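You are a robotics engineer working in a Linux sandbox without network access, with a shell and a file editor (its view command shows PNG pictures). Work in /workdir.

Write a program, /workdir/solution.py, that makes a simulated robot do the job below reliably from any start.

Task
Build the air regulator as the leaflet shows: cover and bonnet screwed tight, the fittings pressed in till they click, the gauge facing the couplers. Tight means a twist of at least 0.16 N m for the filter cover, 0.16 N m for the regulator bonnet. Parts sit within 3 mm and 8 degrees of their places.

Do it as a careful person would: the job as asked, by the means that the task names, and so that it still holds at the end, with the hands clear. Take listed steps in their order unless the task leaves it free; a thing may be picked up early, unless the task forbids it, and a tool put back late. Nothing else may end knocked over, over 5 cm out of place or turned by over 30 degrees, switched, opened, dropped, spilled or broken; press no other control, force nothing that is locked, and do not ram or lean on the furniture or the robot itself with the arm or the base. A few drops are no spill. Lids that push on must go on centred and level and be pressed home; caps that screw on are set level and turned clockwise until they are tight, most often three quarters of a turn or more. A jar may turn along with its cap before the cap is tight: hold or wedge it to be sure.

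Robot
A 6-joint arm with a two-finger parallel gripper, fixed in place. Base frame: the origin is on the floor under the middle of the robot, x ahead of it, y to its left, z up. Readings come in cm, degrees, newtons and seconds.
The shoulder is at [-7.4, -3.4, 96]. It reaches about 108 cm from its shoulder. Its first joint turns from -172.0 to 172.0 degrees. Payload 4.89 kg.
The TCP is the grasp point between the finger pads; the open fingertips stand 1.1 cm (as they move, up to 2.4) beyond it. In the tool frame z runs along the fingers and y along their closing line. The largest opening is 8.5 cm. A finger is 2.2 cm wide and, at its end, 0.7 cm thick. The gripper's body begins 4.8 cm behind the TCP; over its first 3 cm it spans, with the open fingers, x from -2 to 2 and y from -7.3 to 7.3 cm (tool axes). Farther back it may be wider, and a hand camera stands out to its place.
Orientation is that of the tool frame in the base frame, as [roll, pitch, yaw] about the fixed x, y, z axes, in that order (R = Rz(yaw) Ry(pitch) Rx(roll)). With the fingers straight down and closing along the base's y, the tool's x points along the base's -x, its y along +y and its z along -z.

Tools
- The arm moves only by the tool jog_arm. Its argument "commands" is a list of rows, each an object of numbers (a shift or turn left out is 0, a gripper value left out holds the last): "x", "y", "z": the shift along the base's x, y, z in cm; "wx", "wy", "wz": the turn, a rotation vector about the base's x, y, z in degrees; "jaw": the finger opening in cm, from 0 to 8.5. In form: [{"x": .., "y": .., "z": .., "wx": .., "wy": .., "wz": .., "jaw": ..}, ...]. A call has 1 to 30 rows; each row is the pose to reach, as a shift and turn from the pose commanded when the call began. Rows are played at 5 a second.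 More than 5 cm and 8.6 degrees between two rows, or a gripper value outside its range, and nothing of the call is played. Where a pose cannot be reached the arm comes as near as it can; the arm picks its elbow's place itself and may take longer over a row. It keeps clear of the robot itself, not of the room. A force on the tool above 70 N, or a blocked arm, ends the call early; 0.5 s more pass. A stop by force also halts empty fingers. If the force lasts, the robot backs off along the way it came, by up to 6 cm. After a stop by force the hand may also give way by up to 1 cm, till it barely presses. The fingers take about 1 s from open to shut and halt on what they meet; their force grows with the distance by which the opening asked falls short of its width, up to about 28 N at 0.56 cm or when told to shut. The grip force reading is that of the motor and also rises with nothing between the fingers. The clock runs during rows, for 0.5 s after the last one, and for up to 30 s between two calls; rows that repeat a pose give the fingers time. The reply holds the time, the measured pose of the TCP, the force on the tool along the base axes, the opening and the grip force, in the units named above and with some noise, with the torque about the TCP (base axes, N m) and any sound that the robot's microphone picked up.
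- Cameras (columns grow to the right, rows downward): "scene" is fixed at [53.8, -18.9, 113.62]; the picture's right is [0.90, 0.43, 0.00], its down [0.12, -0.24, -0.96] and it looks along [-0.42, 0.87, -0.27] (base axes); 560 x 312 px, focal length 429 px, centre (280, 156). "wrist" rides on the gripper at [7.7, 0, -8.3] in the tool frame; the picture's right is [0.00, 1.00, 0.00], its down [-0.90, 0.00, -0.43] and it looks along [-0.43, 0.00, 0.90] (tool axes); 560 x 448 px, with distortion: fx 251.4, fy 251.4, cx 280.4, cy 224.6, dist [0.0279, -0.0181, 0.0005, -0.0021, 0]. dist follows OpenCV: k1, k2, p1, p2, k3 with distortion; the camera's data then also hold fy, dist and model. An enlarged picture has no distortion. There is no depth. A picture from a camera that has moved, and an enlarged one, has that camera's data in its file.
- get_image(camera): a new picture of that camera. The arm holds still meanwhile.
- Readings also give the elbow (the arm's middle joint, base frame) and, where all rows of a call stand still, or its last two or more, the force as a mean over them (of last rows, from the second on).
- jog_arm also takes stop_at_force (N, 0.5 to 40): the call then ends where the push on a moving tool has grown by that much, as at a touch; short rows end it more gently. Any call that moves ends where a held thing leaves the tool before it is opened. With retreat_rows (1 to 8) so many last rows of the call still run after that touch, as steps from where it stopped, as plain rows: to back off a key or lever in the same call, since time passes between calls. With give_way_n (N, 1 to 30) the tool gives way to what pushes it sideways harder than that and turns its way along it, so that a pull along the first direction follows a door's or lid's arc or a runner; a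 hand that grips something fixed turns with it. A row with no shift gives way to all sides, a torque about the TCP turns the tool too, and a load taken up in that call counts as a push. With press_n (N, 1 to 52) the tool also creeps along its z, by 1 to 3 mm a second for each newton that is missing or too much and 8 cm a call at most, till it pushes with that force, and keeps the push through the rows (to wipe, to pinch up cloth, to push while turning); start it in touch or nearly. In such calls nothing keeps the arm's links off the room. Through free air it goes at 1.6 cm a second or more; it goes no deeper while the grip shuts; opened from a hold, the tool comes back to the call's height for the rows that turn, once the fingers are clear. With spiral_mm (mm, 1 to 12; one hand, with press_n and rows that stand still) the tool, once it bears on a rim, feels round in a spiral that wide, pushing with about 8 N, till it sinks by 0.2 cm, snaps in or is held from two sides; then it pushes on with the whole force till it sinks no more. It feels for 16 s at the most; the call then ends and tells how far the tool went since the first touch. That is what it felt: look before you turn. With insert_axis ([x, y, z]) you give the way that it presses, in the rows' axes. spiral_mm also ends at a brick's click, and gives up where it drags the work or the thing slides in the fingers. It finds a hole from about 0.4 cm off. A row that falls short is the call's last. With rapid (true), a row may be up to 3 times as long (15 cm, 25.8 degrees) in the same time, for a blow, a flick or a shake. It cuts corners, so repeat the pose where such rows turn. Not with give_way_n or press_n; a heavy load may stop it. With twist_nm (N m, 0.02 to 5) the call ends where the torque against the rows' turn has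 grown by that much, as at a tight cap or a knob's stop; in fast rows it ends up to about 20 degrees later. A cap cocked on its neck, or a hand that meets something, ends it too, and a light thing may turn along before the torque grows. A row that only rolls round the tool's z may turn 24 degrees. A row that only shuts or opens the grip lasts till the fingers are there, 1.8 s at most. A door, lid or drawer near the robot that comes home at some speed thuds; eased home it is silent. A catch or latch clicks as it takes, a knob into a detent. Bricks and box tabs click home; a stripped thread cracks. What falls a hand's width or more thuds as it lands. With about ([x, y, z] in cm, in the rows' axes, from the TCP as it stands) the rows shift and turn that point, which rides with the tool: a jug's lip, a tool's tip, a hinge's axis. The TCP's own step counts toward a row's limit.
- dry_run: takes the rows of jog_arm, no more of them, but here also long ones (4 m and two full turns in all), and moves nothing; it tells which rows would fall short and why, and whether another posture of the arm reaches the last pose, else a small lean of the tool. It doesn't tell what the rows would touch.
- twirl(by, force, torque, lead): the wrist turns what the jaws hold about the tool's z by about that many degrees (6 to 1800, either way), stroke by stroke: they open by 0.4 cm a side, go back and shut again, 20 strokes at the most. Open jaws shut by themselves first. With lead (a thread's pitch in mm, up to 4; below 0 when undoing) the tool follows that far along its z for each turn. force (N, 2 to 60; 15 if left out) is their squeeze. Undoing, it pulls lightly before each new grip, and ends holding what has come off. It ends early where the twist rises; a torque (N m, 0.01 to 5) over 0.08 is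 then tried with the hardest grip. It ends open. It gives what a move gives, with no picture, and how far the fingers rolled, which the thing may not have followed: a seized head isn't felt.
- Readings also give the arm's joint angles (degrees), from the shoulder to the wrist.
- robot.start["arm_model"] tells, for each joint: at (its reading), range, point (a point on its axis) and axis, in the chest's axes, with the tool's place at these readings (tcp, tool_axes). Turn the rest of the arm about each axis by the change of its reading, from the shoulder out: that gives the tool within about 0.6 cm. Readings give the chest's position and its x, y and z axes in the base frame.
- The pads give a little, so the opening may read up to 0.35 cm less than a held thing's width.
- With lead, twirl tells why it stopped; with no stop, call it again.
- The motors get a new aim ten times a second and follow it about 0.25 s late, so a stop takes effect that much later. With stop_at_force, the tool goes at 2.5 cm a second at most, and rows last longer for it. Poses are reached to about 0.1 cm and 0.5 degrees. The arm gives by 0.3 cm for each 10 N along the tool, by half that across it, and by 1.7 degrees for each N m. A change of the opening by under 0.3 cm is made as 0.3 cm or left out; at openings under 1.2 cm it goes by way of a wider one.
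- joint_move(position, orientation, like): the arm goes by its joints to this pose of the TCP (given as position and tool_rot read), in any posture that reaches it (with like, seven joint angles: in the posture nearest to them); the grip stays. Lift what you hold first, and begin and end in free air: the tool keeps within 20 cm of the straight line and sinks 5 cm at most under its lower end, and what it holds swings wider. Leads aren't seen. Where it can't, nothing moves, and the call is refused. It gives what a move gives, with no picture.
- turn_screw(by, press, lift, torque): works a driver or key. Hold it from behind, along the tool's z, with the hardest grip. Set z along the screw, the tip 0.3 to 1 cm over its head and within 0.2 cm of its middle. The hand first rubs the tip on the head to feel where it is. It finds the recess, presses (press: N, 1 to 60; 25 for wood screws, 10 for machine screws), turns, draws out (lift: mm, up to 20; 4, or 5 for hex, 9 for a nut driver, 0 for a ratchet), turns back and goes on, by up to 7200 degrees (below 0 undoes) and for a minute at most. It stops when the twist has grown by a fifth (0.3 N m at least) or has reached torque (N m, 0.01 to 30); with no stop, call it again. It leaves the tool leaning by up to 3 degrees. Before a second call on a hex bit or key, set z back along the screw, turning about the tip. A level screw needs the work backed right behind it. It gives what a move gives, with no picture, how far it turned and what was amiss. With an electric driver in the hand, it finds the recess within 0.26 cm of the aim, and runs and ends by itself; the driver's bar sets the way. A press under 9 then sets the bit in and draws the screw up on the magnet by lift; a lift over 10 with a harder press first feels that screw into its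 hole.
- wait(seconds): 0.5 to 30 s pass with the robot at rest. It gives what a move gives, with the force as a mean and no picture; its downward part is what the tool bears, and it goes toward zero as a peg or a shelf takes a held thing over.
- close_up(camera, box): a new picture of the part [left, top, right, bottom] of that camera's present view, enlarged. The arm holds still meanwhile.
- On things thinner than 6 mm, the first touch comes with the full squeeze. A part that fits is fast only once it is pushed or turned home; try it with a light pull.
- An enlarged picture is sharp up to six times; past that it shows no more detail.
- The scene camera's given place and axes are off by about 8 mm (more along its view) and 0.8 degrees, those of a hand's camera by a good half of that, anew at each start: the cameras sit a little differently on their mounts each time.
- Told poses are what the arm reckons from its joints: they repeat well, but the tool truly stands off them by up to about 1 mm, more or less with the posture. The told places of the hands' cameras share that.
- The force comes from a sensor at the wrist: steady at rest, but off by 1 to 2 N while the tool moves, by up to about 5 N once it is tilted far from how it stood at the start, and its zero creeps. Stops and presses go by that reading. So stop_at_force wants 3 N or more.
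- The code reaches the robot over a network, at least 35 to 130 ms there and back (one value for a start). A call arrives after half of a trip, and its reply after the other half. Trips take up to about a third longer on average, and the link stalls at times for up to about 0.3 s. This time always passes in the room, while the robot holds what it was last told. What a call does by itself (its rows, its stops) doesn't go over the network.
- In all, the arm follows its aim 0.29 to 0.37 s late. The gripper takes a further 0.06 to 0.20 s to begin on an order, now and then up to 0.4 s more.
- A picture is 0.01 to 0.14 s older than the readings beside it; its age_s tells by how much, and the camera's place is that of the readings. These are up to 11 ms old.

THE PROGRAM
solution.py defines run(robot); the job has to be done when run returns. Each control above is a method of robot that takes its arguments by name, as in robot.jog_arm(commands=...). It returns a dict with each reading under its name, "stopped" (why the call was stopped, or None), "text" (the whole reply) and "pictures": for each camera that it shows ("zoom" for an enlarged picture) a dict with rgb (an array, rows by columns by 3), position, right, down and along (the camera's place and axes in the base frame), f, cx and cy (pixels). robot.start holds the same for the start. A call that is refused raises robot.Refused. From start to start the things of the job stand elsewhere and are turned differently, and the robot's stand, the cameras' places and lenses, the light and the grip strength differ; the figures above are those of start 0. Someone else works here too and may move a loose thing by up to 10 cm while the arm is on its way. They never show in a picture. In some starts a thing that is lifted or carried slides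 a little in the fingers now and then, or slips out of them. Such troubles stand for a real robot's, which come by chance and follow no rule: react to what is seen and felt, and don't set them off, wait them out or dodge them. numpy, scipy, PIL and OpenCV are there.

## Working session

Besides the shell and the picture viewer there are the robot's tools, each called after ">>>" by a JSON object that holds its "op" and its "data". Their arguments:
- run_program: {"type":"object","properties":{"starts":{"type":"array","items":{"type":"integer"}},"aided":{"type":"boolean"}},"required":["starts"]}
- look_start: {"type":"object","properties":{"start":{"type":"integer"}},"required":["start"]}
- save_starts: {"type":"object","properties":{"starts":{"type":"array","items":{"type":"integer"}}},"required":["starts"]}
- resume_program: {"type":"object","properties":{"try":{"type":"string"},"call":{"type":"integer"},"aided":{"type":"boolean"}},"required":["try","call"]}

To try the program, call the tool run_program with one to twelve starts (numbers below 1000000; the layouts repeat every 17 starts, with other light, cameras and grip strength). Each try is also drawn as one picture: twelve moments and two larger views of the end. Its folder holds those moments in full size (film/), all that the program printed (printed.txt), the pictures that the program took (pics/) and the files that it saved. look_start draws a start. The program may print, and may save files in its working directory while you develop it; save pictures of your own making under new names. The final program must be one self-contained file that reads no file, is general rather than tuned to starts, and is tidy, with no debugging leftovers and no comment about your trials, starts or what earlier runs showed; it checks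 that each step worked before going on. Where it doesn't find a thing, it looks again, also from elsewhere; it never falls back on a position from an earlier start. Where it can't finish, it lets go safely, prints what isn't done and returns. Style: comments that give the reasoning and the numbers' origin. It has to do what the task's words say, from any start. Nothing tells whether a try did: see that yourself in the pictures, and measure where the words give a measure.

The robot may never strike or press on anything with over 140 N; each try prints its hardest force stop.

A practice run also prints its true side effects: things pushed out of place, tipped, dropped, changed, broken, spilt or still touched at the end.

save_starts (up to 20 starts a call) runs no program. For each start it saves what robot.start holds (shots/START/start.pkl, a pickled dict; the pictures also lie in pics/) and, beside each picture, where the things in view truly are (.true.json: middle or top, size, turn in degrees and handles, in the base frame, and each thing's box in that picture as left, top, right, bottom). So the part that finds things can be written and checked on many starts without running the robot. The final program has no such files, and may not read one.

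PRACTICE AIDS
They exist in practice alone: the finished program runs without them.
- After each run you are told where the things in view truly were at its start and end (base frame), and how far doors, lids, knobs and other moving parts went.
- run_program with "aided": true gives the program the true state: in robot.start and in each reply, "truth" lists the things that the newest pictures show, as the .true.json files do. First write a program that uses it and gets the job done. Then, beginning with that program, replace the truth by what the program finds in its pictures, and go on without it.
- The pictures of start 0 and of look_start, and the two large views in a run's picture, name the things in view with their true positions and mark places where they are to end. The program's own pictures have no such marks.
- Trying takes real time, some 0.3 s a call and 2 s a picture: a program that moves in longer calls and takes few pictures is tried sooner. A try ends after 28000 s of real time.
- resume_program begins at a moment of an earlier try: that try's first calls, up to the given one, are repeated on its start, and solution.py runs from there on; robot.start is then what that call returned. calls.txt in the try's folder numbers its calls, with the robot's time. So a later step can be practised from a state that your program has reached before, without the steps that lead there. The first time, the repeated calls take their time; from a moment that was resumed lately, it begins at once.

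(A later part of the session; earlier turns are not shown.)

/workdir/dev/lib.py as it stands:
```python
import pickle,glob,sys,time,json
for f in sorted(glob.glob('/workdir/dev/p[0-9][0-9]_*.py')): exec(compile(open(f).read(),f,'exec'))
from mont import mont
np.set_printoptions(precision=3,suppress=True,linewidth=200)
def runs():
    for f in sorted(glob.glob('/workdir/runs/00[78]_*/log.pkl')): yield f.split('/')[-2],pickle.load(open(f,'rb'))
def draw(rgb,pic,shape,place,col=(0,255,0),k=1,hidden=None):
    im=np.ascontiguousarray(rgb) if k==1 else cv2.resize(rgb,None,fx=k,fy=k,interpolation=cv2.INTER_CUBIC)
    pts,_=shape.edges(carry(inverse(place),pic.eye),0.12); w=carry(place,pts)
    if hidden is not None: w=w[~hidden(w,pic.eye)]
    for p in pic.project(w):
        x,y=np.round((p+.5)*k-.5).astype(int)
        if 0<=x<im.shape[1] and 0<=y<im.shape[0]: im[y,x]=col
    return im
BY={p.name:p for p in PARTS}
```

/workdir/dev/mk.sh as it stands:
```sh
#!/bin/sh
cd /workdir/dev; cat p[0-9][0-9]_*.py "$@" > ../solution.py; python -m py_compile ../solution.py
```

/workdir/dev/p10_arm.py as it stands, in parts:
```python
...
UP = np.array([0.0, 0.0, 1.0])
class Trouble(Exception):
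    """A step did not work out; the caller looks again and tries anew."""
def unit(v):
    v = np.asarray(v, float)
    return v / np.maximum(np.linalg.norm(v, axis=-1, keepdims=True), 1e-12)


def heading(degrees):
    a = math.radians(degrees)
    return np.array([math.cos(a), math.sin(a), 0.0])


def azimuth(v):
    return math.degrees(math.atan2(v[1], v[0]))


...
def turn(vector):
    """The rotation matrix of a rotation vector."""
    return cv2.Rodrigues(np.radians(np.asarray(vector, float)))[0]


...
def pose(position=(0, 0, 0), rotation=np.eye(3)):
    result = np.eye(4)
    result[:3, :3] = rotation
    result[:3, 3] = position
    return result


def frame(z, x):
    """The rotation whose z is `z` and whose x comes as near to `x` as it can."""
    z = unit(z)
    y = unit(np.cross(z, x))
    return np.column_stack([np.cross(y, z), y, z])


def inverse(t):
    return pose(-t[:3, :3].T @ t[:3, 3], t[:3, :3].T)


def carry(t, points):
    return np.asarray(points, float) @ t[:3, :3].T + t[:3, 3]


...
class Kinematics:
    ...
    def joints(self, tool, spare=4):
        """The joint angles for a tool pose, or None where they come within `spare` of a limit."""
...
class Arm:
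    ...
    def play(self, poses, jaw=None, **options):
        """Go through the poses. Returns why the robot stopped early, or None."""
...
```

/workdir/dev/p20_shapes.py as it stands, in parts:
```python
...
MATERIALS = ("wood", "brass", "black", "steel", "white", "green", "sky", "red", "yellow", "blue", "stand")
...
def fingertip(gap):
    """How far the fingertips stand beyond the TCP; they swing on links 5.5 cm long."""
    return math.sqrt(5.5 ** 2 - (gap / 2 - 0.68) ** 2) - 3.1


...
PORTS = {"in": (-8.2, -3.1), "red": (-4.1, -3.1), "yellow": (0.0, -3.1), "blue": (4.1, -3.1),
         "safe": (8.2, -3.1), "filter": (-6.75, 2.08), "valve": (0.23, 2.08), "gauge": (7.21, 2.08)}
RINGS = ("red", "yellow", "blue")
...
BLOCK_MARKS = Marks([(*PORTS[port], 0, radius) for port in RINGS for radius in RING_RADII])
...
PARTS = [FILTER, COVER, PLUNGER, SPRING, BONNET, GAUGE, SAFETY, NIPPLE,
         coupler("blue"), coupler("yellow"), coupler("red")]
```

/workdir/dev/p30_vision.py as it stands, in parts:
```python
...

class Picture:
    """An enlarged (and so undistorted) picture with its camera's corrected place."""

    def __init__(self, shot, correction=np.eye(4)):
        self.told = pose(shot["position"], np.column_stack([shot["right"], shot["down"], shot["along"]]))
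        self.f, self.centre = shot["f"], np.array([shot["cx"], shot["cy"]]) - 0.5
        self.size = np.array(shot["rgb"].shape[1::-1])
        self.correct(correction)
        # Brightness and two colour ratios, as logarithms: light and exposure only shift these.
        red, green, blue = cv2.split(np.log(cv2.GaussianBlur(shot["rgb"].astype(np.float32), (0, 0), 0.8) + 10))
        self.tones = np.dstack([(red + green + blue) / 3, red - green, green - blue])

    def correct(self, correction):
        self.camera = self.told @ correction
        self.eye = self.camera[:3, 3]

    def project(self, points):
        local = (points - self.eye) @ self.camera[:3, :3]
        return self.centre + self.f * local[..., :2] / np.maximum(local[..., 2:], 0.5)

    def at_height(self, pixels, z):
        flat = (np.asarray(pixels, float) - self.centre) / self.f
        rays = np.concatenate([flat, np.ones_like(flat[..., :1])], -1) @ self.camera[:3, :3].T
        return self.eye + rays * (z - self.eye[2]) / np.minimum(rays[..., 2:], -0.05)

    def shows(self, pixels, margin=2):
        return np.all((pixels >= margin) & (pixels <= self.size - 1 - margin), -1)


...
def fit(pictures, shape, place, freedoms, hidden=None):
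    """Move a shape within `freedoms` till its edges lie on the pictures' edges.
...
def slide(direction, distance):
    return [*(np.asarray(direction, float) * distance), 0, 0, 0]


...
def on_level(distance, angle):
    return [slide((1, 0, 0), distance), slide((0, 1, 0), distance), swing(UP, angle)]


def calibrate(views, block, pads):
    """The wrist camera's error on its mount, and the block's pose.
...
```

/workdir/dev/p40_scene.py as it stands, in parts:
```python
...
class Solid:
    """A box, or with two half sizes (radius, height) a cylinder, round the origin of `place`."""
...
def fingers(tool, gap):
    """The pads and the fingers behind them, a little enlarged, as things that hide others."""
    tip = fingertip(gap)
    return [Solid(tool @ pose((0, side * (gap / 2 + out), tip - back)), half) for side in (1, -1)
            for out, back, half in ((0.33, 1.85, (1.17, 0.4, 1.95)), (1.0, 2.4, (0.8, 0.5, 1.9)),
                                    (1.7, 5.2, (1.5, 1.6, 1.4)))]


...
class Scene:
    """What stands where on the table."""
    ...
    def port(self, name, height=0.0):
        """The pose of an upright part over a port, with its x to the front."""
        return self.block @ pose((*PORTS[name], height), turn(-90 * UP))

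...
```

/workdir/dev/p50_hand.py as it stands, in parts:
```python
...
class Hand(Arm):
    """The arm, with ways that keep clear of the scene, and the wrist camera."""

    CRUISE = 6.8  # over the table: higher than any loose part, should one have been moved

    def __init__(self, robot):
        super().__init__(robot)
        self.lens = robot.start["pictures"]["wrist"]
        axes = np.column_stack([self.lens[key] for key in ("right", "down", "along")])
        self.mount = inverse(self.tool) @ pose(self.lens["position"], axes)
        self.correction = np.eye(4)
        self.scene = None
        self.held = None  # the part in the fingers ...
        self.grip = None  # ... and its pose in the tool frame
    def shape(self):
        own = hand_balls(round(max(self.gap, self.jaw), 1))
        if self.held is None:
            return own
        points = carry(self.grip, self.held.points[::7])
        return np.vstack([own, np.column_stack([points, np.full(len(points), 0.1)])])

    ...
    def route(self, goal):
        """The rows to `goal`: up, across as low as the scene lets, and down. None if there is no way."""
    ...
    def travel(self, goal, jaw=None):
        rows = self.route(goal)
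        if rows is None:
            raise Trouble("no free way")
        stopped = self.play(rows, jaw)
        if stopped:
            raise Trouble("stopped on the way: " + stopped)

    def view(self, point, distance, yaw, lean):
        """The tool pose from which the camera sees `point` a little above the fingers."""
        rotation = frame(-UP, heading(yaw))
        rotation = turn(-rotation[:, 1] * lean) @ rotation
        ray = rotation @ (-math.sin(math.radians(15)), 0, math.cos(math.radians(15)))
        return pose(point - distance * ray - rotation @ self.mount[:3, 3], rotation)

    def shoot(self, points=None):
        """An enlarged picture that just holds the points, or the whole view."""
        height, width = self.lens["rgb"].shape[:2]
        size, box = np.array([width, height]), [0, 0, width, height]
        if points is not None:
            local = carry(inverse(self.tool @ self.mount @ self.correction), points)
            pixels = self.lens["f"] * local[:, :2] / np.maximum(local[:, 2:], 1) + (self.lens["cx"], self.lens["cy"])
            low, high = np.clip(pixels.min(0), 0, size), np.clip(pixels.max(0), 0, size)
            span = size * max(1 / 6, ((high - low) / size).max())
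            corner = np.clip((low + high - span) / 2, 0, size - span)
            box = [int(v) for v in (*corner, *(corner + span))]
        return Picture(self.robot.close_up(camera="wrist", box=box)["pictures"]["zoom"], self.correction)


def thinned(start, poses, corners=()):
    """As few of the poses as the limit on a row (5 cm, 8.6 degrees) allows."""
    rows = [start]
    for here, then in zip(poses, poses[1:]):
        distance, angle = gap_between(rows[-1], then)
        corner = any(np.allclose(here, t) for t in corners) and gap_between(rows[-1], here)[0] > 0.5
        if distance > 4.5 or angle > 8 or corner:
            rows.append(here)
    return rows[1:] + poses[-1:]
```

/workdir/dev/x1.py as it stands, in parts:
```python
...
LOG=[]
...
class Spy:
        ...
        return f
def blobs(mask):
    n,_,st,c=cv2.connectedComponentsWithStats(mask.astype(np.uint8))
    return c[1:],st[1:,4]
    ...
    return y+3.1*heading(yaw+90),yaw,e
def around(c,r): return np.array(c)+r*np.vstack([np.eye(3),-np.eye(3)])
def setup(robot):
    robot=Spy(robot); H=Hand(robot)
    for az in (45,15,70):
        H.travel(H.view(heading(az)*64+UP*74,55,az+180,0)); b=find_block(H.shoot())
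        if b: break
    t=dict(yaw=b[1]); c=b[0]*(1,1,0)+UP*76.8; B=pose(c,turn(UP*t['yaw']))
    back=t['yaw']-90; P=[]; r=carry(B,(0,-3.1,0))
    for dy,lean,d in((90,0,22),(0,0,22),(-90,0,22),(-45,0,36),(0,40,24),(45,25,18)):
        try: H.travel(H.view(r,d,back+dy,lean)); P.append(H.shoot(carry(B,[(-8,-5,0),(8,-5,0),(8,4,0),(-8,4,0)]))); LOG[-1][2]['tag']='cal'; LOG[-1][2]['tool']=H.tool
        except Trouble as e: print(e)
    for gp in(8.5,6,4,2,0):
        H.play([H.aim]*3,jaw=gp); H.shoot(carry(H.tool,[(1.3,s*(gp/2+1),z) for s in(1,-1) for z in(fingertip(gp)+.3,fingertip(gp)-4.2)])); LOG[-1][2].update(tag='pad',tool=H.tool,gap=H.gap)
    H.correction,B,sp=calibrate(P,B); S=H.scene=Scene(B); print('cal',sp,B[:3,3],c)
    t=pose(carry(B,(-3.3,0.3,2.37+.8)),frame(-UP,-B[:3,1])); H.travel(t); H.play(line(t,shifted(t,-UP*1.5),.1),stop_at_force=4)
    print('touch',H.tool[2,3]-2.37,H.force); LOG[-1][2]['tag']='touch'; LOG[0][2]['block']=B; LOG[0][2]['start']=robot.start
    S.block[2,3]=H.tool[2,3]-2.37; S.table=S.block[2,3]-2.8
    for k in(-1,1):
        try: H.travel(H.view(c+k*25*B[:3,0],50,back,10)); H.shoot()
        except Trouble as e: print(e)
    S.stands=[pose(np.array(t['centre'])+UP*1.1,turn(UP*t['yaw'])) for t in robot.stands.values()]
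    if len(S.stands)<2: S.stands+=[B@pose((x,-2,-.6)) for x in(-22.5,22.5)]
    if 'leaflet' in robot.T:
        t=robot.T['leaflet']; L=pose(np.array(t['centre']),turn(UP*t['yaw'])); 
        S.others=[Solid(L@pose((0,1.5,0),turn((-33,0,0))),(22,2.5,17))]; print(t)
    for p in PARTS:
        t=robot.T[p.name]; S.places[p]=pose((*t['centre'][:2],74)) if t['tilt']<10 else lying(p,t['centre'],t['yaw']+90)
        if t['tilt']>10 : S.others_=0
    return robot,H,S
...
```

View /tmp/a.png

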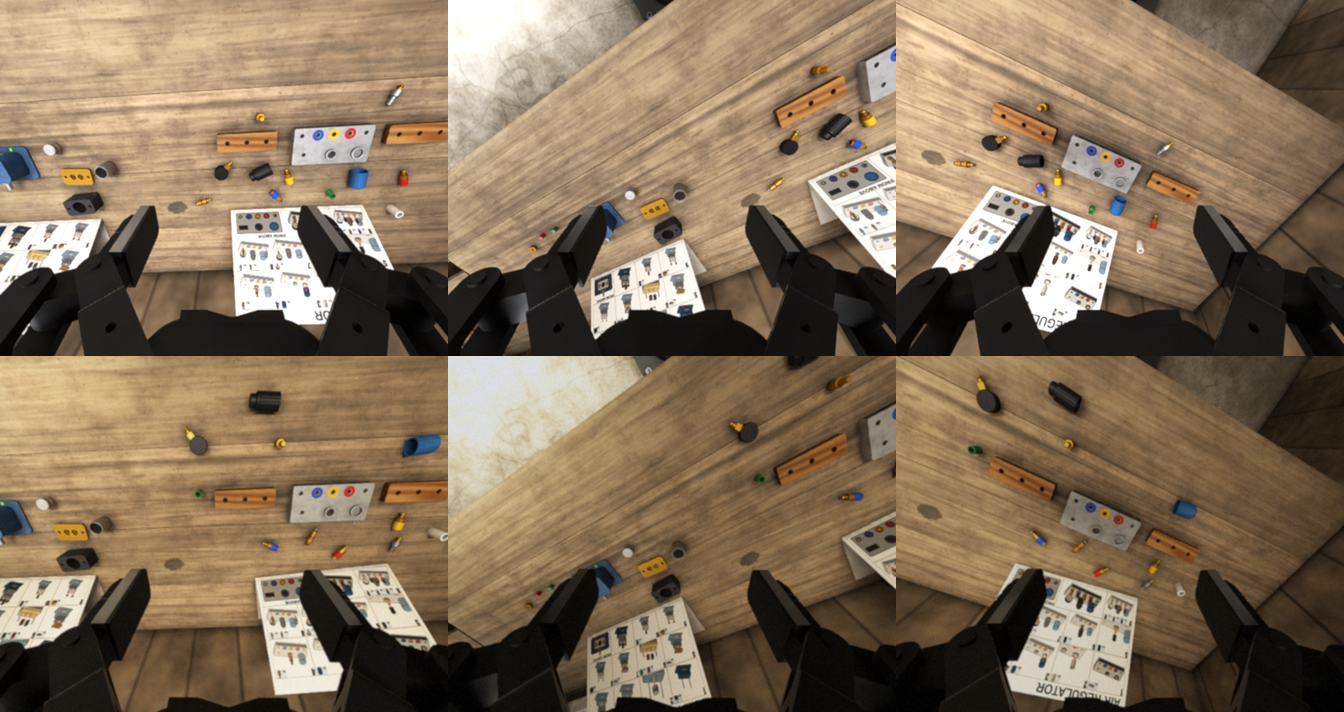

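```bash
cd /workdir/dev; python - <<'E'
s=open('p30_vision.py').read()
s=s.replace('''class Picture:
''','''# Each material's tones less those of the table's wood (brightness, red over green, green over
# blue, as logarithms), and their spreads, measured on pictures of the parts.
COLOURS = {
    "wood": ((-0.05, 0.0, 0.0), (0.45, 0.04, 0.04)),
    "brass": ((-0.3, 0.13, 0.62), (0.5, 0.11, 0.19)),
    "black": ((-1.15, -0.13, -0.22), (0.45, 0.05, 0.06)),
    "steel": ((-0.1, -0.14, -0.2), (0.45, 0.05, 0.06)),
    "white": ((0.4, -0.14, -0.17), (0.35, 0.06, 0.07)),
    "green": ((-0.5, -0.68, 0.25), (0.5, 0.2, 0.15)),
    "sky": ((-0.3, -0.68, -0.62), (0.45, 0.11, 0.08)),
    "red": ((-0.4, 1.0, -0.1), (0.45, 0.22, 0.15)),
    "yellow": ((0.1, -0.03, 0.92), (0.3, 0.1, 0.22)),
    "blue": ((-0.25, -0.55, -0.87), (0.4, 0.12, 0.12)),
    "stand": ((-0.05, 0.16, 0.25), (0.3, 0.05, 0.055)),
}


class Picture:
''')
s=s.replace('''    def project(self, points):''','''    def sort_colours(self, wood=None):
        """Rate each pixel's likeness to each material, from 0 to 1. Returns the wood's two
        colour ratios; where they are not given, they are the picture's commonest."""
        tones = self.tones.reshape(-1, 3)[::7]
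        if wood is None:
            counts, *bins = np.histogram2d(tones[:, 1], tones[:, 2], 80, [(-0.2, 0.6)] * 2)
            peak = np.unravel_index(cv2.GaussianBlur(counts, (0, 0), 1.5).argmax(), counts.shape)
            wood = np.array([bins[0][peak[0]], bins[1][peak[1]]])
        woody = np.linalg.norm(tones[:, 1:] - wood, axis=1) < 0.06
        reference = np.median(tones[woody], 0) if woody.mean() > 0.05 else np.r_[np.median(tones[:, 0]), wood]
        relative = self.tones - reference.astype(np.float32)
        misfits = np.array([((relative - np.float32(mean)) ** 2) @ np.float32(spread) ** -2
                            for mean, spread in (COLOURS[name] for name in MATERIALS)])
        self.likeness = np.exp((misfits.min(0) - misfits) / 4)
        return reference[1:]

    def like(self, name):
        return self.likeness[MATERIALS.index(name)]

    def scale_at(self, point):
        """Pixels per cm."""
        return self.f / max((point - self.eye) @ self.camera[:3, 2], 1.0)

    def project(self, points):''')
open('p30_vision.py','w').write(s)
s=open('p50_hand.py').read()
a=s.index('    def view(self'); b=s.index('def thinned')
s=s[:a]+'''    def view(self, point, distance, yaw, lean):
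        """The tool pose from which the camera sees `point` in the middle of the field above the fingers."""
        rotation = frame(-UP, heading(yaw))
        rotation = turn(-rotation[:, 1] * lean) @ rotation
        ray = rotation @ turn((0, -self.AIM, 0)) @ UP
        return pose(point - distance * ray - rotation @ self.mount[:3, 3], rotation)

    def face(self, point, distance, yaws, leans=(0, 12, 24, 36, 46)):
        """Bring the camera over a point, as upright as the arm's reach and the scene allow."""
        for lean, yaw in itertools.product(leans, yaws):
            goal = self.view(point, distance, yaw, lean)
            if self.kinematics.joints(goal) is not None and self.route(goal):
                return self.travel(goal, 8.5 if self.held is None else None)
        raise Trouble("no view of that place")

    def shoot(self, points=None):
        """An enlarged picture that just holds the points, or else of the field above the fingers."""
        size = np.array(self.lens["rgb"].shape[1::-1])
        if points is None:
            # The open fingertips come into view 35 degrees from the tool's z.
            points = carry(self.tool @ pose(self.mount[:3, 3]),
                           [turn((0, -angle, 0)) @ UP * 30 for angle in (2 * self.AIM - 34, 34)])
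        local = carry(inverse(self.tool @ self.mount @ self.correction), points)
        pixels = self.lens["f"] * local[:, :2] / np.maximum(local[:, 2:], 1) + (self.lens["cx"], self.lens["cy"])
        low, high = np.clip(pixels.min(0), 0, size), np.clip(pixels.max(0), 0, size)
        span = size * max(1 / 6, ((high - low) / size).max())
        corner = np.clip((low + high - span) / 2, 0, size - span)
        reply = self.robot.close_up(camera="wrist", box=[int(v) for v in (*corner, *(corner + span))])
        return Picture(reply["pictures"]["zoom"], self.correction)


'''+s[b:]
s=s.replace('''should one have been moved
''','''should one have been moved
    AIM = 11.0  # the angle between the tool's z and the camera's line to what it looks at
''')
open('p50_hand.py','w').write(s)
E
cat > p45_find.py <<'E'

# ----------------------------------------------------------------------------
# Finding things in pictures
# ----------------------------------------------------------------------------

def peaks(picture, name, point, radius, floor):
    """The pixels where a patch of that radius is most like the material, best first."""
    size = radius * picture.scale_at(point)
    shrink = max(1, int(size / 2))
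    smooth = cv2.GaussianBlur(picture.like(name)[::shrink, ::shrink], (0, 0), size / shrink)
    window = np.ones((2 * int(2 * size / shrink) + 1,) * 2, np.uint8)
    rows, columns = np.nonzero((smooth >= cv2.dilate(smooth, window)) & (smooth > floor))
    return (np.column_stack([columns, rows]) * shrink)[np.argsort(-smooth[rows, columns])]


def find_block(picture, top):
    """The block's pose from its red, yellow and blue rings, or None. `top` is its likely height."""
    middle = picture.at_height(picture.centre, top)
    red, yellow, blue = (picture.at_height(peaks(picture, name, middle, 0.9, 0.3)[:20], top) for name in RINGS)
    best, span = (0.45, None), PORTS["blue"][0] - PORTS["red"][0]
    for r, y, b in itertools.product(red, yellow, blue):
        if abs(math.dist(r, b) / span - 1) < 0.2 and math.dist((r + b) / 2, y) < 0.9:
            centre = picture.eye + ((r + y + b) / 3 - picture.eye) * span / math.dist(r, b)
            guess = pose(centre, turn(UP * azimuth(b - r))) @ pose((0, -PORTS["yellow"][1], 0))
            freedoms = on_level(0.5, 4) + [slide(unit(centre - picture.eye), 2.5)]
            place, quality = fit([picture], BLOCK_MARKS, guess, freedoms)
            best = max(best, (quality, place), key=lambda pair: pair[0])
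    return best[1]
E
cat > x2.py <<'E'
def run(robot):
    try: collect(Spy(robot))
    finally: pickle.dump(LOG,open('log.pkl','wb'))
def tag(H,name,**k): LOG[-1][2].update(tag=name,tool=H.tool,gap=H.gap,**k)
def collect(robot):
    H=Hand(robot); B=None
    for az in(58,20,40,90):
        H.face(heading(az)*64+UP*74,50,[az+180]); p=H.shoot(); tag(H,'over'); wood=p.sort_colours(); B=find_block(p,76.8)
        if B is not None: break
    LOG[0][2].update(block=B,start=robot.start)
    S=H.scene=Scene(B); S.others=[Solid(B@pose((0,40,0)),(90,22,26))]
    front=azimuth(-B[:3,1]); r=carry(B,(0,-3.1,0)); P=[]; pads=[]
    for dy,lean,d in((85,0,24),(0,0,32),(-85,0,24),(0,35,22)):
        try: H.face(r,d,[front+dy,front+.7*dy],(lean,lean+10)); P.append(H.shoot(carry(B,[(-9,-6,0),(9,-6,0),(9,5,0),(-9,5,0)]))); tag(H,'cal')
        except Trouble as e: print(e)
    for gp in(3,7.5):
        H.play([H.aim]*3,jaw=gp); pads.append((H.shoot(carry(H.tool,[(1.1,s*(gp/2+1.4),z) for s in(1,-1) for z in(fingertip(gp)+.4,fingertip(gp)-4.3)])),H.tool,H.gap)); tag(H,'pad')
    H.correction,B2=calibrate(P,B,pads); print(az,(B2-B)[:3,3].round(2),B2[:3,3].round(2)); B=B2; S.block=B; S.table=B[2,3]-2.8
    LOG[0][2].update(block2=B,correction=H.correction)
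    for x,y in((-14,-12),(-42,-12),(-42,13),(-14,13),(14,13),(42,13),(42,-12),(14,-12)):
        c=carry(B,(x,y,-2.8))
        try: H.face(c,42,[front,azimuth(c)+180]); H.shoot(); tag(H,'survey')
        except Trouble as e: print(e,x,y)
    T=robot.T; LOG[0][2]['T']=dict(T)
    if 'leaflet' in T:
        t=T['leaflet']; L=pose(np.array(t['centre']),turn(UP*t['yaw'])); S.others=[Solid(L@pose((0,0,0),turn((-27,0,0))),(22,4,17))]
    else: return
    rng=np.random.default_rng(int(abs(robot.start['position'][0])*100))
    for n in [PARTS[i].name for i in sorted(rng.choice(11,4,replace=False))]+['block']:
        if n=='block':
            nm=rng.choice(['filter','valve','gauge']); c=S.port(nm)[:3,3]
            H.face(c,19,[front],(-8,0,10)); H.shoot(around(c,3)); tag(H,'port',port=nm); continue
        if n not in T: continue
        c=np.array(T[n]['centre']); up=T[n]['tilt']<10
        try:
            H.face(c,22 if up else 19.5,[azimuth(c)+180,azimuth(c)+230,azimuth(c)+130],(50,40,30) if up else (-10,0,12,24)); H.shoot(around(c,3.6)); tag(H,'close',part=n)
        except Trouble as e: print(e,n)
E
./mk.sh x1.py x2.py; python - <<'E'
import sys; sys.path.insert(0,'/workdir/dev')
from lib import *
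for n,D in runs():
    r=[]
    for l in D['log']:
        if l['name'] in('survey',):
            p=Picture(l['pic']); t=time.time(); w=p.sort_colours(); B=find_block(p,76.8); r.append(None if B is None else (B[:3,3].round(1).tolist(),round(azimuth(B[:3,0]))))
    print(n,w,r,round(time.time()-t,2))
E
```

```text
007_start1 [0.168 0.275] [None, ([61.0, 24.7, 76.7], -90), None] 0.07
007_start2 [0.066 0.207] [None, ([56.3, 10.0, 76.5], -90), None] 0.07
008_start0 [0.227 0.284] [None, ([22.6, 65.0, 76.8], -45), None] 0.06
008_start10 [0.222 0.279] [None, ([29.0, 57.0, 76.3], -45), None] 0.06
008_start11 [0.175 0.24 ] [None, ([28.6, 64.1, 77.7], -45), None] 0.06
008_start12 [0.181 0.235] [None, ([32.2, 53.8, 76.2], -45), None] 0.06
008_start13 [0.195 0.286] [None, ([35.7, 50.2, 77.0], -45), None] 0.06
008_start5 [0.154 0.225] [None, ([39.7, 53.2, 76.6], -45), None] 0.06
008_start6 [0.281 0.329] [None, ([39.0, 53.6, 77.0], -45), None] 0.05
008_start7 [0.226 0.336] [None, ([55.7, 24.3, 77.0], -90), None] 0.06
008_start8 [0.238 0.339] [None, ([32.6, 54.3, 76.8], -44), None] 0.06
008_start9 [0.241 0.315] [None, ([28.5, 57.3, 77.0], -45), None] 0.05
```

>>> {"op": "run_program", "data": {"starts": [2,3,4,6,10,11,13,14,15,16], "aided": true}}

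```text
start 2: the program crashed; ended at 4 s after 2 calls; force stops 0; side effects: none; picture: runs/012_start2/film.png
truly, at the start (base frame, cm): filter element middle [64.9, 12.1, 76.0], turned -52.0 degrees; valve plunger middle [63.1, -14.3, 76.5], turned -80.0 degrees; coil spring middle [62.5, -5.3, 75.5], turned -115.0 degrees; hose nipple middle [71.9, 9.9, 74.9], turned 118.0 degrees; red coupler middle [55.1, 47.7, 75.1], turned -72.0 degrees; yellow coupler middle [42.2, 21.5, 75.1], turned 73.0 degrees; blue coupler middle [70.2, -0.5, 75.1], turned 86.0 degrees; safety valve middle [46.9, -1.8, 74.9], turned 44.0 degrees; pressure gauge middle [54.8, -27.3, 75.1], turned -88.0 degrees; filter cover middle [34.4, 32.3, 76.1], turned 146.0 degrees; regulator bonnet middle [72.3, -28.7, 75.9], turned -157.0 degrees; regulator block middle [56.0, 10.0, 75.9], turned -90.0 degrees; leaflet middle [88.6, -1.4, 87.3], turned -92.0 degrees; wooden stand middle [54.0, 32.5, 75.1], turned -90.0 degrees; wooden stand middle [54.0, -12.5, 75.1], turned -90.0 degrees
truly, at the end (base frame, cm): filter element middle [64.9, 12.1, 76.0], turned -52.0 degrees; valve plunger middle [63.1, -14.3, 76.5], turned -80.0 degrees; coil spring middle [62.5, -5.3, 75.5], turned -115.0 degrees; hose nipple middle [71.9, 9.9, 74.9], turned 118.0 degrees; red coupler middle [55.1, 47.7, 75.1], turned -72.0 degrees; yellow coupler middle [42.2, 21.5, 75.1], turned 73.0 degrees; blue coupler middle [70.2, -0.5, 75.1], turned 86.0 degrees; safety valve middle [46.9, -1.8, 74.9], turned 44.0 degrees; pressure gauge middle [54.8, -27.3, 75.1], turned -88.0 degrees; filter cover middle [34.4, 32.3, 76.1], turned 146.0 degrees; regulator bonnet middle [72.3, -28.7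, 75.9], turned -157.0 degrees
Traceback (most recent call last):
  File "solution.py", line 1108, in run
    try: collect(Spy(robot))
         ~~~~~~~^^^^^^^^^^^^
  File "solution.py", line 1114, in collect
    H.face(heading(az)*64+UP*74,50,[az+180]); p=H.shoot(); tag(H,'over'); wood=p.sort_colours(); B=find_block(p,76.8)
                                                                                                   ~~~~~~~~~~^^^^^^^^
TypeError: find_block() takes 1 positional argument but 2 were given

start 3: the program crashed; ended at 3 s after 2 calls; force stops 0; side effects: none; picture: runs/012_start3/film.png
truly, at the start (base frame, cm): filter element middle [28.1, 97.2, 76.0], turned -69.0 degrees; valve plunger middle [36.6, 45.0, 76.5], turned -98.0 degrees; coil spring middle [37.8, 77.4, 75.5], turned 7.0 degrees; hose nipple middle [10.7, 66.1, 74.9], turned 21.0 degrees; red coupler middle [20.3, 89.1, 75.1], turned -117.0 degrees; yellow coupler middle [42.7, 63.6, 75.1], turned -116.0 degrees; blue coupler middle [49.6, 66.1, 75.1], turned 88.0 degrees; safety valve middle [66.5, 50.5, 74.9], turned -24.0 degrees; pressure gauge middle [53.6, 48.1, 75.1], turned 90.0 degrees; filter cover middle [29.5, 78.7, 76.1], turned 49.0 degrees; regulator bonnet middle [47.2, 56.3, 75.9], turned -20.0 degrees
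truly, at the end (base frame, cm): filter element middle [28.1, 97.2, 76.0], turned -69.0 degrees; valve plunger middle [36.6, 45.0, 76.5], turned -98.0 degrees; coil spring middle [37.8, 77.4, 75.5], turned 7.0 degrees; hose nipple middle [10.7, 66.1, 74.9], turned 21.0 degrees; red coupler middle [20.3, 89.1, 75.1], turned -117.0 degrees; yellow coupler middle [42.7, 63.6, 75.1], turned -116.0 degrees; blue coupler middle [49.6, 66.1, 75.1], turned 88.0 degrees; safety valve middle [66.5, 50.5, 74.9], turned -24.0 degrees; pressure gauge middle [53.6, 48.1, 75.1], turned 90.0 degrees; filter cover middle [29.5, 78.7, 76.1], turned 49.0 degrees; regulator bonnet middle [47.2, 56.3, 75.9], turned -20.0 degrees; regulator block middle [29.0, 64.3, 75.9], turned -45.0 degrees; wooden stand middle [43.5, 47.0, 75.1], turned -45.0 degrees
Traceback (most recent call last):
  File "solution.py", line 1108, in run
    try: collect(Spy(robot))
         ~~~~~~~^^^^^^^^^^^^
  File "solution.py", line 1114, in collect
    H.face(heading(az)*64+UP*74,50,[az+180]); p=H.shoot(); tag(H,'over'); wood=p.sort_colours(); B=find_block(p,76.8)
                                                                                                   ~~~~~~~~~~^^^^^^^^
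TypeError: find_block() takes 1 positional argument but 2 were given

start 4: the program crashed; ended at 2 s after 2 calls; force stops 0; side effects: none; picture: runs/012_start4/film.png
truly, at the start (base frame, cm): filter element middle [13.2, 95.1, 76.0], turned 8.0 degrees; valve plunger middle [28.6, 43.6, 76.5], turned 22.0 degrees; coil spring middle [50.7, 37.0, 75.5], turned -111.0 degrees; hose nipple middle [22.8, 90.6, 74.9], turned 29.0 degrees; red coupler middle [35.4, 80.5, 75.1], turned -172.0 degrees; yellow coupler middle [18.5, 84.2, 75.1], turned -137.0 degrees; blue coupler middle [48.5, 63.0, 75.1], turned -72.0 degrees; safety valve middle [38.3, 69.9, 74.9], turned 128.0 degrees; pressure gauge middle [41.7, 28.4, 75.1], turned 171.0 degrees; filter cover middle [6.1, 68.5, 76.1], turned 141.0 degrees; regulator bonnet middle [25.5, 34.7, 75.9], turned -50.0 degrees; regulator block middle [29.0, 64.3, 75.9], turned -45.0 degrees; wooden stand middle [43.5, 47.0, 75.1], turned -45.0 degrees; wooden stand middle [11.7, 78.8, 75.1], turned -45.0 degrees
truly, at the end (base frame, cm): filter element middle [13.2, 95.1, 76.0], turned 8.0 degrees; valve plunger middle [28.6, 43.6, 76.5], turned 22.0 degrees; coil spring middle [50.7, 37.0, 75.5], turned -111.0 degrees; hose nipple middle [22.8, 90.6, 74.9], turned 29.0 degrees; red coupler middle [35.4, 80.5, 75.1], turned -172.0 degrees; yellow coupler middle [18.5, 84.2, 75.1], turned -137.0 degrees; blue coupler middle [48.5, 63.0, 75.1], turned -72.0 degrees; safety valve middle [38.3, 69.9, 74.9], turned 128.0 degrees; pressure gauge middle [41.7, 28.4, 75.1], turned 171.0 degrees; filter cover middle [6.1, 68.5, 76.1], turned 141.0 degrees; regulator bonnet middle [25.5, 34.7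, 75.9], turned -50.0 degrees; regulator block middle [29.0, 64.3, 75.9], turned -45.0 degrees; wooden stand middle [43.5, 47.0, 75.1], turned -45.0 degrees
Traceback (most recent call last):
  File "solution.py", line 1108, in run
    try: collect(Spy(robot))
         ~~~~~~~^^^^^^^^^^^^
  File "solution.py", line 1114, in collect
    H.face(heading(az)*64+UP*74,50,[az+180]); p=H.shoot(); tag(H,'over'); wood=p.sort_colours(); B=find_block(p,76.8)
                                                                                                   ~~~~~~~~~~^^^^^^^^
TypeError: find_block() takes 1 positional argument but 2 were given

start 6: the program crashed; ended at 3 s after 2 calls; force stops 0; side effects: none; picture: runs/012_start6/film.png
truly, at the start (base frame, cm): filter element middle [35.5, 72.8, 76.0], turned -152.0 degrees; valve plunger middle [25.6, 54.9, 76.5], turned -56.0 degrees; coil spring middle [39.3, 67.6, 75.5], turned 95.0 degrees; hose nipple middle [24.3, 78.9, 74.9], turned 15.0 degrees; red coupler middle [26.3, 62.5, 75.1], turned -45.0 degrees; yellow coupler middle [13.3, 54.0, 75.1], turned 73.0 degrees; blue coupler middle [66.8, 46.6, 75.1], turned 106.0 degrees; safety valve middle [58.3, 53.8, 74.9], turned 139.0 degrees; pressure gauge middle [66.2, 27.3, 75.1], turned 144.0 degrees; filter cover middle [20.4, 48.9, 76.1], turned -49.0 degrees; regulator bonnet middle [49.4, 25.7, 75.9], turned 80.0 degrees; wooden stand middle [21.3, 70.8, 75.1], turned -50.0 degrees; regulator block middle [39.6, 53.7, 75.9], turned -45.0 degrees
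truly, at the end (base frame, cm): filter element middle [35.5, 72.8, 76.0], turned -152.0 degrees; valve plunger middle [25.6, 54.9, 76.5], turned -56.0 degrees; coil spring middle [39.3, 67.6, 75.5], turned 95.0 degrees; hose nipple middle [24.3, 78.9, 74.9], turned 15.0 degrees; red coupler middle [26.3, 62.5, 75.1], turned -45.0 degrees; yellow coupler middle [13.3, 54.0, 75.1], turned 73.0 degrees; blue coupler middle [66.8, 46.6, 75.1], turned 106.0 degrees; safety valve middle [58.3, 53.8, 74.9], turned 139.0 degrees; pressure gauge middle [66.2, 27.3, 75.1], turned 144.0 degrees; filter cover middle [20.4, 48.9, 76.1], turned -49.0 degrees; regulator bonnet middle [49.4, 25.7, 75.9], turned 80.0 degrees; regulator block middle [39.6, 53.7, 75.9], turned -45.0 degrees
Traceback (most recent call last):
  File "solution.py", line 1108, in run
    try: collect(Spy(robot))
         ~~~~~~~^^^^^^^^^^^^
  File "solution.py", line 1114, in collect
    H.face(heading(az)*64+UP*74,50,[az+180]); p=H.shoot(); tag(H,'over'); wood=p.sort_colours(); B=find_block(p,76.8)
                                                                                                   ~~~~~~~~~~^^^^^^^^
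TypeError: find_block() takes 1 positional argument but 2 were given

start 10: the program crashed; ended at 3 s after 2 calls; force stops 0; side effects: none; picture: runs/012_start10/film.png
truly, at the start (base frame, cm): filter element middle [34.6, 63.8, 76.0], turned 121.0 degrees; valve plunger middle [65.7, 41.9, 76.5], turned -22.0 degrees; coil spring middle [37.4, 72.5, 75.5], turned 109.0 degrees; hose nipple middle [31.2, 77.4, 74.9], turned 48.0 degrees; red coupler middle [10.6, 49.9, 75.1], turned -167.0 degrees; yellow coupler middle [21.8, 47.5, 75.1], turned -158.0 degrees; blue coupler middle [23.7, 40.5, 75.1], turned -173.0 degrees; safety valve middle [25.1, 36.8, 74.9], turned 145.0 degrees; pressure gauge middle [42.0, 57.6, 75.1], turned -169.0 degrees; filter cover middle [16.1, 56.1, 76.1], turned -120.0 degrees; regulator bonnet middle [52.7, 47.0, 75.9], turned -116.0 degrees; cylinder liner middle [75.7, 15.6, 76.5], turned -45.0 degrees; wooden stand middle [43.5, 40.0, 75.1], turned -45.0 degrees; valve plate middle [84.9, 9.9, 74.5], turned -48.0 degrees
truly, at the end (base frame, cm): filter element middle [34.6, 63.8, 76.0], turned 121.0 degrees; valve plunger middle [65.7, 41.9, 76.5], turned -22.0 degrees; coil spring middle [37.4, 72.5, 75.5], turned 109.0 degrees; hose nipple middle [31.2, 77.4, 74.9], turned 48.0 degrees; red coupler middle [10.6, 49.9, 75.1], turned -167.0 degrees; yellow coupler middle [21.8, 47.5, 75.1], turned -158.0 degrees; blue coupler middle [23.7, 40.5, 75.1], turned -173.0 degrees; safety valve middle [25.1, 36.8, 74.9], turned 145.0 degrees; pressure gauge middle [42.0, 57.6, 75.1], turned -169.0 degrees; filter cover middle [16.1, 56.1, 76.1], turned -120.0 degrees; regulator bonnet middle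 [52.7, 47.0, 75.9], turned -116.0 degrees; regulator block middle [29.0, 57.3, 75.9], turned -45.0 degrees; wooden stand middle [43.5, 40.0, 75.1], turned -45.0 degrees
Traceback (most recent call last):
  File "solution.py", line 1108, in run
    try: collect(Spy(robot))
         ~~~~~~~^^^^^^^^^^^^
  File "solution.py", line 1114, in collect
    H.face(heading(az)*64+UP*74,50,[az+180]); p=H.shoot(); tag(H,'over'); wood=p.sort_colours(); B=find_block(p,76.8)
                                                                                                   ~~~~~~~~~~^^^^^^^^
TypeError: find_block() takes 1 positional argument but 2 were given

start 11: the program crashed; ended at 3 s after 2 calls; force stops 0; side effects: none; picture: runs/012_start11/film.png
truly, at the start (base frame, cm): filter element middle [3.5, 77.1, 76.0], turned 85.0 degrees; valve plunger middle [28.8, 79.9, 76.5], turned 136.0 degrees; coil spring middle [44.0, 60.9, 75.5], turned 55.0 degrees; hose nipple middle [9.3, 91.8, 74.9], turned 84.0 degrees; red coupler middle [5.7, 56.7, 75.1], turned 22.0 degrees; yellow coupler middle [39.4, 66.5, 75.1], turned -28.0 degrees; blue coupler middle [52.3, 37.6, 75.1], turned -96.0 degrees; safety valve middle [22.6, 40.3, 74.9], turned -36.0 degrees; pressure gauge middle [17.1, 60.1, 75.1], turned 65.0 degrees; filter cover middle [-0.8, 61.7, 76.1], turned -179.0 degrees; regulator bonnet middle [60.4, 65.4, 75.9], turned -27.0 degrees; regulator block middle [29.0, 64.3, 75.9], turned -45.0 degrees; wooden stand middle [11.7, 78.8, 75.1], turned -45.0 degrees
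truly, at the end (base frame, cm): filter element middle [3.5, 77.1, 76.0], turned 85.0 degrees; valve plunger middle [28.8, 79.9, 76.5], turned 136.0 degrees; coil spring middle [44.0, 60.9, 75.5], turned 55.0 degrees; hose nipple middle [9.3, 91.8, 74.9], turned 84.0 degrees; red coupler middle [5.7, 56.7, 75.1], turned 22.0 degrees; yellow coupler middle [39.4, 66.5, 75.1], turned -28.0 degrees; blue coupler middle [52.3, 37.6, 75.1], turned -96.0 degrees; safety valve middle [22.6, 40.3, 74.9], turned -36.0 degrees; pressure gauge middle [17.1, 60.1, 75.1], turned 65.0 degrees; filter cover middle [-0.8, 61.7, 76.1], turned -179.0 degrees; regulator bonnet middle [60.4, 65.4, 75.9], turned -27.0 degrees; regulator block middle [29.0, 64.3, 75.9], turned -45.0 degrees; wooden stand middle [43.5, 47.0, 75.1], turned -45.0 degrees
Traceback (most recent call last):
  File "solution.py", line 1108, in run
    try: collect(Spy(robot))
         ~~~~~~~^^^^^^^^^^^^
  File "solution.py", line 1114, in collect
    H.face(heading(az)*64+UP*74,50,[az+180]); p=H.shoot(); tag(H,'over'); wood=p.sort_colours(); B=find_block(p,76.8)
                                                                                                   ~~~~~~~~~~^^^^^^^^
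TypeError: find_block() takes 1 positional argument but 2 were given

start 13: the program crashed; ended at 2 s after 2 calls; force stops 0; side effects: none; picture: runs/012_start13/film.png
truly, at the start (base frame, cm): filter element middle [40.1, 71.8, 76.0], turned -152.0 degrees; valve plunger middle [39.6, 62.2, 76.5], turned -32.0 degrees; coil spring middle [35.6, 37.1, 75.5], turned -50.0 degrees; hose nipple middle [19.0, 70.9, 74.9], turned -31.0 degrees; red coupler middle [20.3, 38.7, 75.1], turned 173.0 degrees; yellow coupler middle [7.8, 45.2, 75.1], turned 149.0 degrees; blue coupler middle [35.3, 20.3, 75.1], turned 73.0 degrees; safety valve middle [40.3, 28.5, 74.9], turned -96.0 degrees; pressure gauge middle [66.5, 30.0, 75.1], turned 40.0 degrees; filter cover middle [32.0, 86.1, 76.1], turned -1.0 degrees; regulator bonnet middle [59.1, 35.4, 75.9], turned -19.0 degrees; wooden stand middle [50.6, 32.9, 75.1], turned -45.0 degrees; regulator block middle [36.1, 50.2, 75.9], turned -45.0 degrees; wooden stand middle [18.7, 64.7, 75.1], turned -45.0 degrees
truly, at the end (base frame, cm): filter element middle [40.1, 71.8, 76.0], turned -152.0 degrees; valve plunger middle [39.6, 62.2, 76.5], turned -32.0 degrees; coil spring middle [35.6, 37.1, 75.5], turned -50.0 degrees; hose nipple middle [19.0, 70.9, 74.9], turned -31.0 degrees; red coupler middle [20.3, 38.7, 75.1], turned 173.0 degrees; yellow coupler middle [7.8, 45.2, 75.1], turned 149.0 degrees; blue coupler middle [35.3, 20.3, 75.1], turned 73.0 degrees; safety valve middle [40.3, 28.5, 74.9], turned -96.0 degrees; pressure gauge middle [66.5, 30.0, 75.1], turned 40.0 degrees; filter cover middle [32.0, 86.1, 76.1], turned -1.0 degrees; regulator bonnet middle [59.1, 35.4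, 75.9], turned -19.0 degrees; regulator block middle [36.1, 50.2, 75.9], turned -45.0 degrees; wooden stand middle [18.7, 64.7, 75.1], turned -45.0 degrees
Traceback (most recent call last):
  File "solution.py", line 1108, in run
    try: collect(Spy(robot))
         ~~~~~~~^^^^^^^^^^^^
  File "solution.py", line 1114, in collect
    H.face(heading(az)*64+UP*74,50,[az+180]); p=H.shoot(); tag(H,'over'); wood=p.sort_colours(); B=find_block(p,76.8)
                                                                                                   ~~~~~~~~~~^^^^^^^^
TypeError: find_block() takes 1 positional argument but 2 were given

start 14: the program crashed; ended at 3 s after 2 calls; force stops 0; side effects: none; picture: runs/012_start14/film.png
truly, at the start (base frame, cm): filter element middle [41.1, 80.0, 76.0], turned 118.0 degrees; valve plunger middle [60.8, 51.7, 76.5], turned -20.0 degrees; coil spring middle [63.7, 45.3, 75.5], turned 29.0 degrees; hose nipple middle [10.5, 77.7, 74.9], turned -119.0 degrees; red coupler middle [41.6, 71.5, 75.1], turned 42.0 degrees; yellow coupler middle [26.3, 47.9, 75.1], turned 50.0 degrees; blue coupler middle [45.6, 32.3, 75.1], turned -50.0 degrees; safety valve middle [46.6, 69.4, 74.9], turned 167.0 degrees; pressure gauge middle [36.4, 46.9, 75.1], turned -37.0 degrees; filter cover middle [28.0, 83.0, 76.1], turned -94.0 degrees; regulator bonnet middle [56.4, 58.0, 75.9], turned -26.0 degrees; wooden stand middle [50.6, 47.0, 75.1], turned -45.0 degrees; regulator block middle [36.1, 64.3, 75.9], turned -45.0 degrees
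truly, at the end (base frame, cm): filter element middle [41.1, 80.0, 76.0], turned 118.0 degrees; valve plunger middle [60.8, 51.7, 76.5], turned -20.0 degrees; coil spring middle [63.7, 45.3, 75.5], turned 29.0 degrees; hose nipple middle [10.5, 77.7, 74.9], turned -119.0 degrees; red coupler middle [41.6, 71.5, 75.1], turned 42.0 degrees; yellow coupler middle [26.3, 47.9, 75.1], turned 50.0 degrees; blue coupler middle [45.6, 32.3, 75.1], turned -50.0 degrees; safety valve middle [46.6, 69.4, 74.9], turned 167.0 degrees; pressure gauge middle [36.4, 46.9, 75.1], turned -37.0 degrees; filter cover middle [28.0, 83.0, 76.1], turned -94.0 degrees; regulator bonnet middle [56.4, 58.0, 75.9], turned -26.0 degrees; regulator block middle [36.1, 64.3, 75.9], turned -45.0 degrees; wooden stand middle [50.6, 47.0, 75.1], turned -45.0 degrees
Traceback (most recent call last):
  File "solution.py", line 1108, in run
    try: collect(Spy(robot))
         ~~~~~~~^^^^^^^^^^^^
  File "solution.py", line 1114, in collect
    H.face(heading(az)*64+UP*74,50,[az+180]); p=H.shoot(); tag(H,'over'); wood=p.sort_colours(); B=find_block(p,76.8)
                                                                                                   ~~~~~~~~~~^^^^^^^^
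TypeError: find_block() takes 1 positional argument but 2 were given

start 15: the program crashed; ended at 3 s after 2 calls; force stops 0; side effects: none; picture: runs/012_start15/film.png
truly, at the start (base frame, cm): filter element middle [48.0, 83.1, 76.0], turned -54.0 degrees; valve plunger middle [61.7, 53.2, 76.5], turned 146.0 degrees; coil spring middle [72.3, 56.4, 75.5], turned -2.0 degrees; hose nipple middle [8.6, 79.7, 74.9], turned -93.0 degrees; red coupler middle [35.5, 87.5, 75.1], turned 16.0 degrees; yellow coupler middle [37.0, 51.2, 75.1], turned 55.0 degrees; blue coupler middle [60.7, 62.0, 75.1], turned -15.0 degrees; safety valve middle [40.8, 79.5, 74.9], turned 81.0 degrees; pressure gauge middle [54.5, 68.7, 75.1], turned -135.0 degrees; filter cover middle [3.8, 82.3, 76.1], turned -104.0 degrees; regulator bonnet middle [71.9, 45.9, 75.9], turned 137.0 degrees; wooden stand middle [54.1, 50.6, 75.1], turned -45.0 degrees
truly, at the end (base frame, cm): filter element middle [48.0, 83.1, 76.0], turned -54.0 degrees; valve plunger middle [61.7, 53.2, 76.5], turned 146.0 degrees; coil spring middle [72.3, 56.4, 75.5], turned -2.0 degrees; hose nipple middle [8.6, 79.7, 74.9], turned -93.0 degrees; red coupler middle [35.5, 87.5, 75.1], turned 16.0 degrees; yellow coupler middle [37.0, 51.2, 75.1], turned 55.0 degrees; blue coupler middle [60.7, 62.0, 75.1], turned -15.0 degrees; safety valve middle [40.8, 79.5, 74.9], turned 81.0 degrees; pressure gauge middle [54.5, 68.7, 75.1], turned -135.0 degrees; filter cover middle [3.8, 82.3, 76.1], turned -104.0 degrees; regulator bonnet middle [71.9, 45.9, 75.9], turned 137.0 degrees; regulator block middle [39.6, 67.9, 75.9], turned -45.0 degrees
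Traceback (most recent call last):
  File "solution.py", line 1108, in run
    try: collect(Spy(robot))
         ~~~~~~~^^^^^^^^^^^^
  File "solution.py", line 1114, in collect
    H.face(heading(az)*64+UP*74,50,[az+180]); p=H.shoot(); tag(H,'over'); wood=p.sort_colours(); B=find_block(p,76.8)
                                                                                                   ~~~~~~~~~~^^^^^^^^
TypeError: find_block() takes 1 positional argument but 2 were given

start 16: the program crashed; ended at 3 s after 2 calls; force stops 0; side effects: none; picture: runs/012_start16/film.png
truly, at the start (base frame, cm): filter element middle [45.7, 69.0, 76.0], turned 144.0 degrees; valve plunger middle [20.1, 50.4, 76.5], turned 146.0 degrees; coil spring middle [32.1, 75.1, 75.5], turned -93.0 degrees; hose nipple middle [17.3, 96.7, 74.9], turned -91.0 degrees; red coupler middle [7.2, 71.7, 75.1], turned 17.0 degrees; yellow coupler middle [27.7, 83.7, 75.1], turned -17.0 degrees; blue coupler middle [61.9, 60.7, 75.1], turned -57.0 degrees; safety valve middle [45.2, 58.3, 74.9], turned 167.0 degrees; pressure gauge middle [47.4, 36.3, 75.1], turned -39.0 degrees; filter cover middle [16.8, 61.4, 76.1], turned -74.0 degrees; regulator bonnet middle [51.9, 63.3, 75.9], turned -127.0 degrees; cylinder liner middle [72.1, 26.2, 76.5], turned -45.0 degrees; valve plate middle [81.3, 20.5, 74.5], turned -48.0 degrees
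truly, at the end (base frame, cm): filter element middle [45.7, 69.0, 76.0], turned 144.0 degrees; valve plunger middle [20.1, 50.4, 76.5], turned 146.0 degrees; coil spring middle [32.1, 75.1, 75.5], turned -93.0 degrees; hose nipple middle [17.3, 96.7, 74.9], turned -91.0 degrees; red coupler middle [7.2, 71.7, 75.1], turned 17.0 degrees; yellow coupler middle [27.7, 83.7, 75.1], turned -17.0 degrees; blue coupler middle [61.9, 60.7, 75.1], turned -57.0 degrees; safety valve middle [45.2, 58.3, 74.9], turned 167.0 degrees; pressure gauge middle [47.4, 36.3, 75.1], turned -39.0 degrees; filter cover middle [16.8, 61.4, 76.1], turned -74.0 degrees; regulator bonnet middle [51.9, 63.3, 75.9], turned -127.0 degrees; wooden stand middle [40.0, 50.6, 75.1], turned -45.0 degrees; regulator block middle [25.5, 67.9, 75.9], turned -45.0 degrees
Traceback (most recent call last):
  File "solution.py", line 1108, in run
    try: collect(Spy(robot))
         ~~~~~~~^^^^^^^^^^^^
  File "solution.py", line 1114, in collect
    H.face(heading(az)*64+UP*74,50,[az+180]); p=H.shoot(); tag(H,'over'); wood=p.sort_colours(); B=find_block(p,76.8)
                                                                                                   ~~~~~~~~~~^^^^^^^^
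TypeError: find_block() takes 1 positional argument but 2 were given
```

```bash
cd /workdir/dev; python - <<'E'
s=open('x1.py').read()
a=s.index('def blobs'); b=s.index('def around')
open('x0.py','w').write(s[:a]+s[b:s.index('def setup')])
E
./mk.sh x0.py x2.py; rm -rf ../runs/012_*
```

```text
(no output)
```

>>> {"op": "run_program", "data": {"starts": [3], "aided": true}}

```text
start 3: the program ran to its end; ended at 55 s after 40 calls; force stops 0; side effects: none; picture: runs/013_start3/film.png
truly, at the start (base frame, cm): filter element middle [28.1, 97.2, 76.0], turned -69.0 degrees; valve plunger middle [36.6, 45.0, 76.5], turned -98.0 degrees; coil spring middle [37.8, 77.4, 75.5], turned 7.0 degrees; hose nipple middle [10.7, 66.1, 74.9], turned 21.0 degrees; red coupler middle [20.3, 89.1, 75.1], turned -117.0 degrees; yellow coupler middle [42.7, 63.6, 75.1], turned -116.0 degrees; blue coupler middle [49.6, 66.1, 75.1], turned 88.0 degrees; safety valve middle [66.5, 50.5, 74.9], turned -24.0 degrees; pressure gauge middle [53.6, 48.1, 75.1], turned 90.0 degrees; filter cover middle [29.5, 78.7, 76.1], turned 49.0 degrees; regulator bonnet middle [47.2, 56.3, 75.9], turned -20.0 degrees
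truly, at the end (base frame, cm): filter element middle [28.1, 97.2, 76.0], turned -69.0 degrees; valve plunger middle [36.6, 45.0, 76.5], turned -98.0 degrees; coil spring middle [37.8, 77.4, 75.5], turned 7.0 degrees; hose nipple middle [10.7, 66.1, 74.9], turned 21.0 degrees; red coupler middle [20.3, 89.1, 75.1], turned -117.0 degrees; yellow coupler middle [42.7, 63.6, 75.1], turned -116.0 degrees; blue coupler middle [49.6, 66.1, 75.1], turned 88.0 degrees; safety valve middle [66.5, 50.5, 74.9], turned -24.0 degrees; pressure gauge middle [53.6, 48.1, 75.1], turned 90.0 degrees; filter cover middle [29.5, 78.7, 76.1], turned 49.0 degrees; regulator bonnet middle [47.2, 56.3, 75.9], turned -20.0 degrees; regulator block middle [29.0, 64.3, 75.9], turned -45.0 degrees; wooden stand middle [11.7, 78.8, 75.1], turned -45.0 degrees; leaflet middle [55.1, 81.1, 87.3], turned -45.0 degrees; wooden stand middle [43.5, 47.0, 75.1], turned -45.0 degrees
58 [0.82 0.21 0.21] [28.94 64.33 76.82]
```

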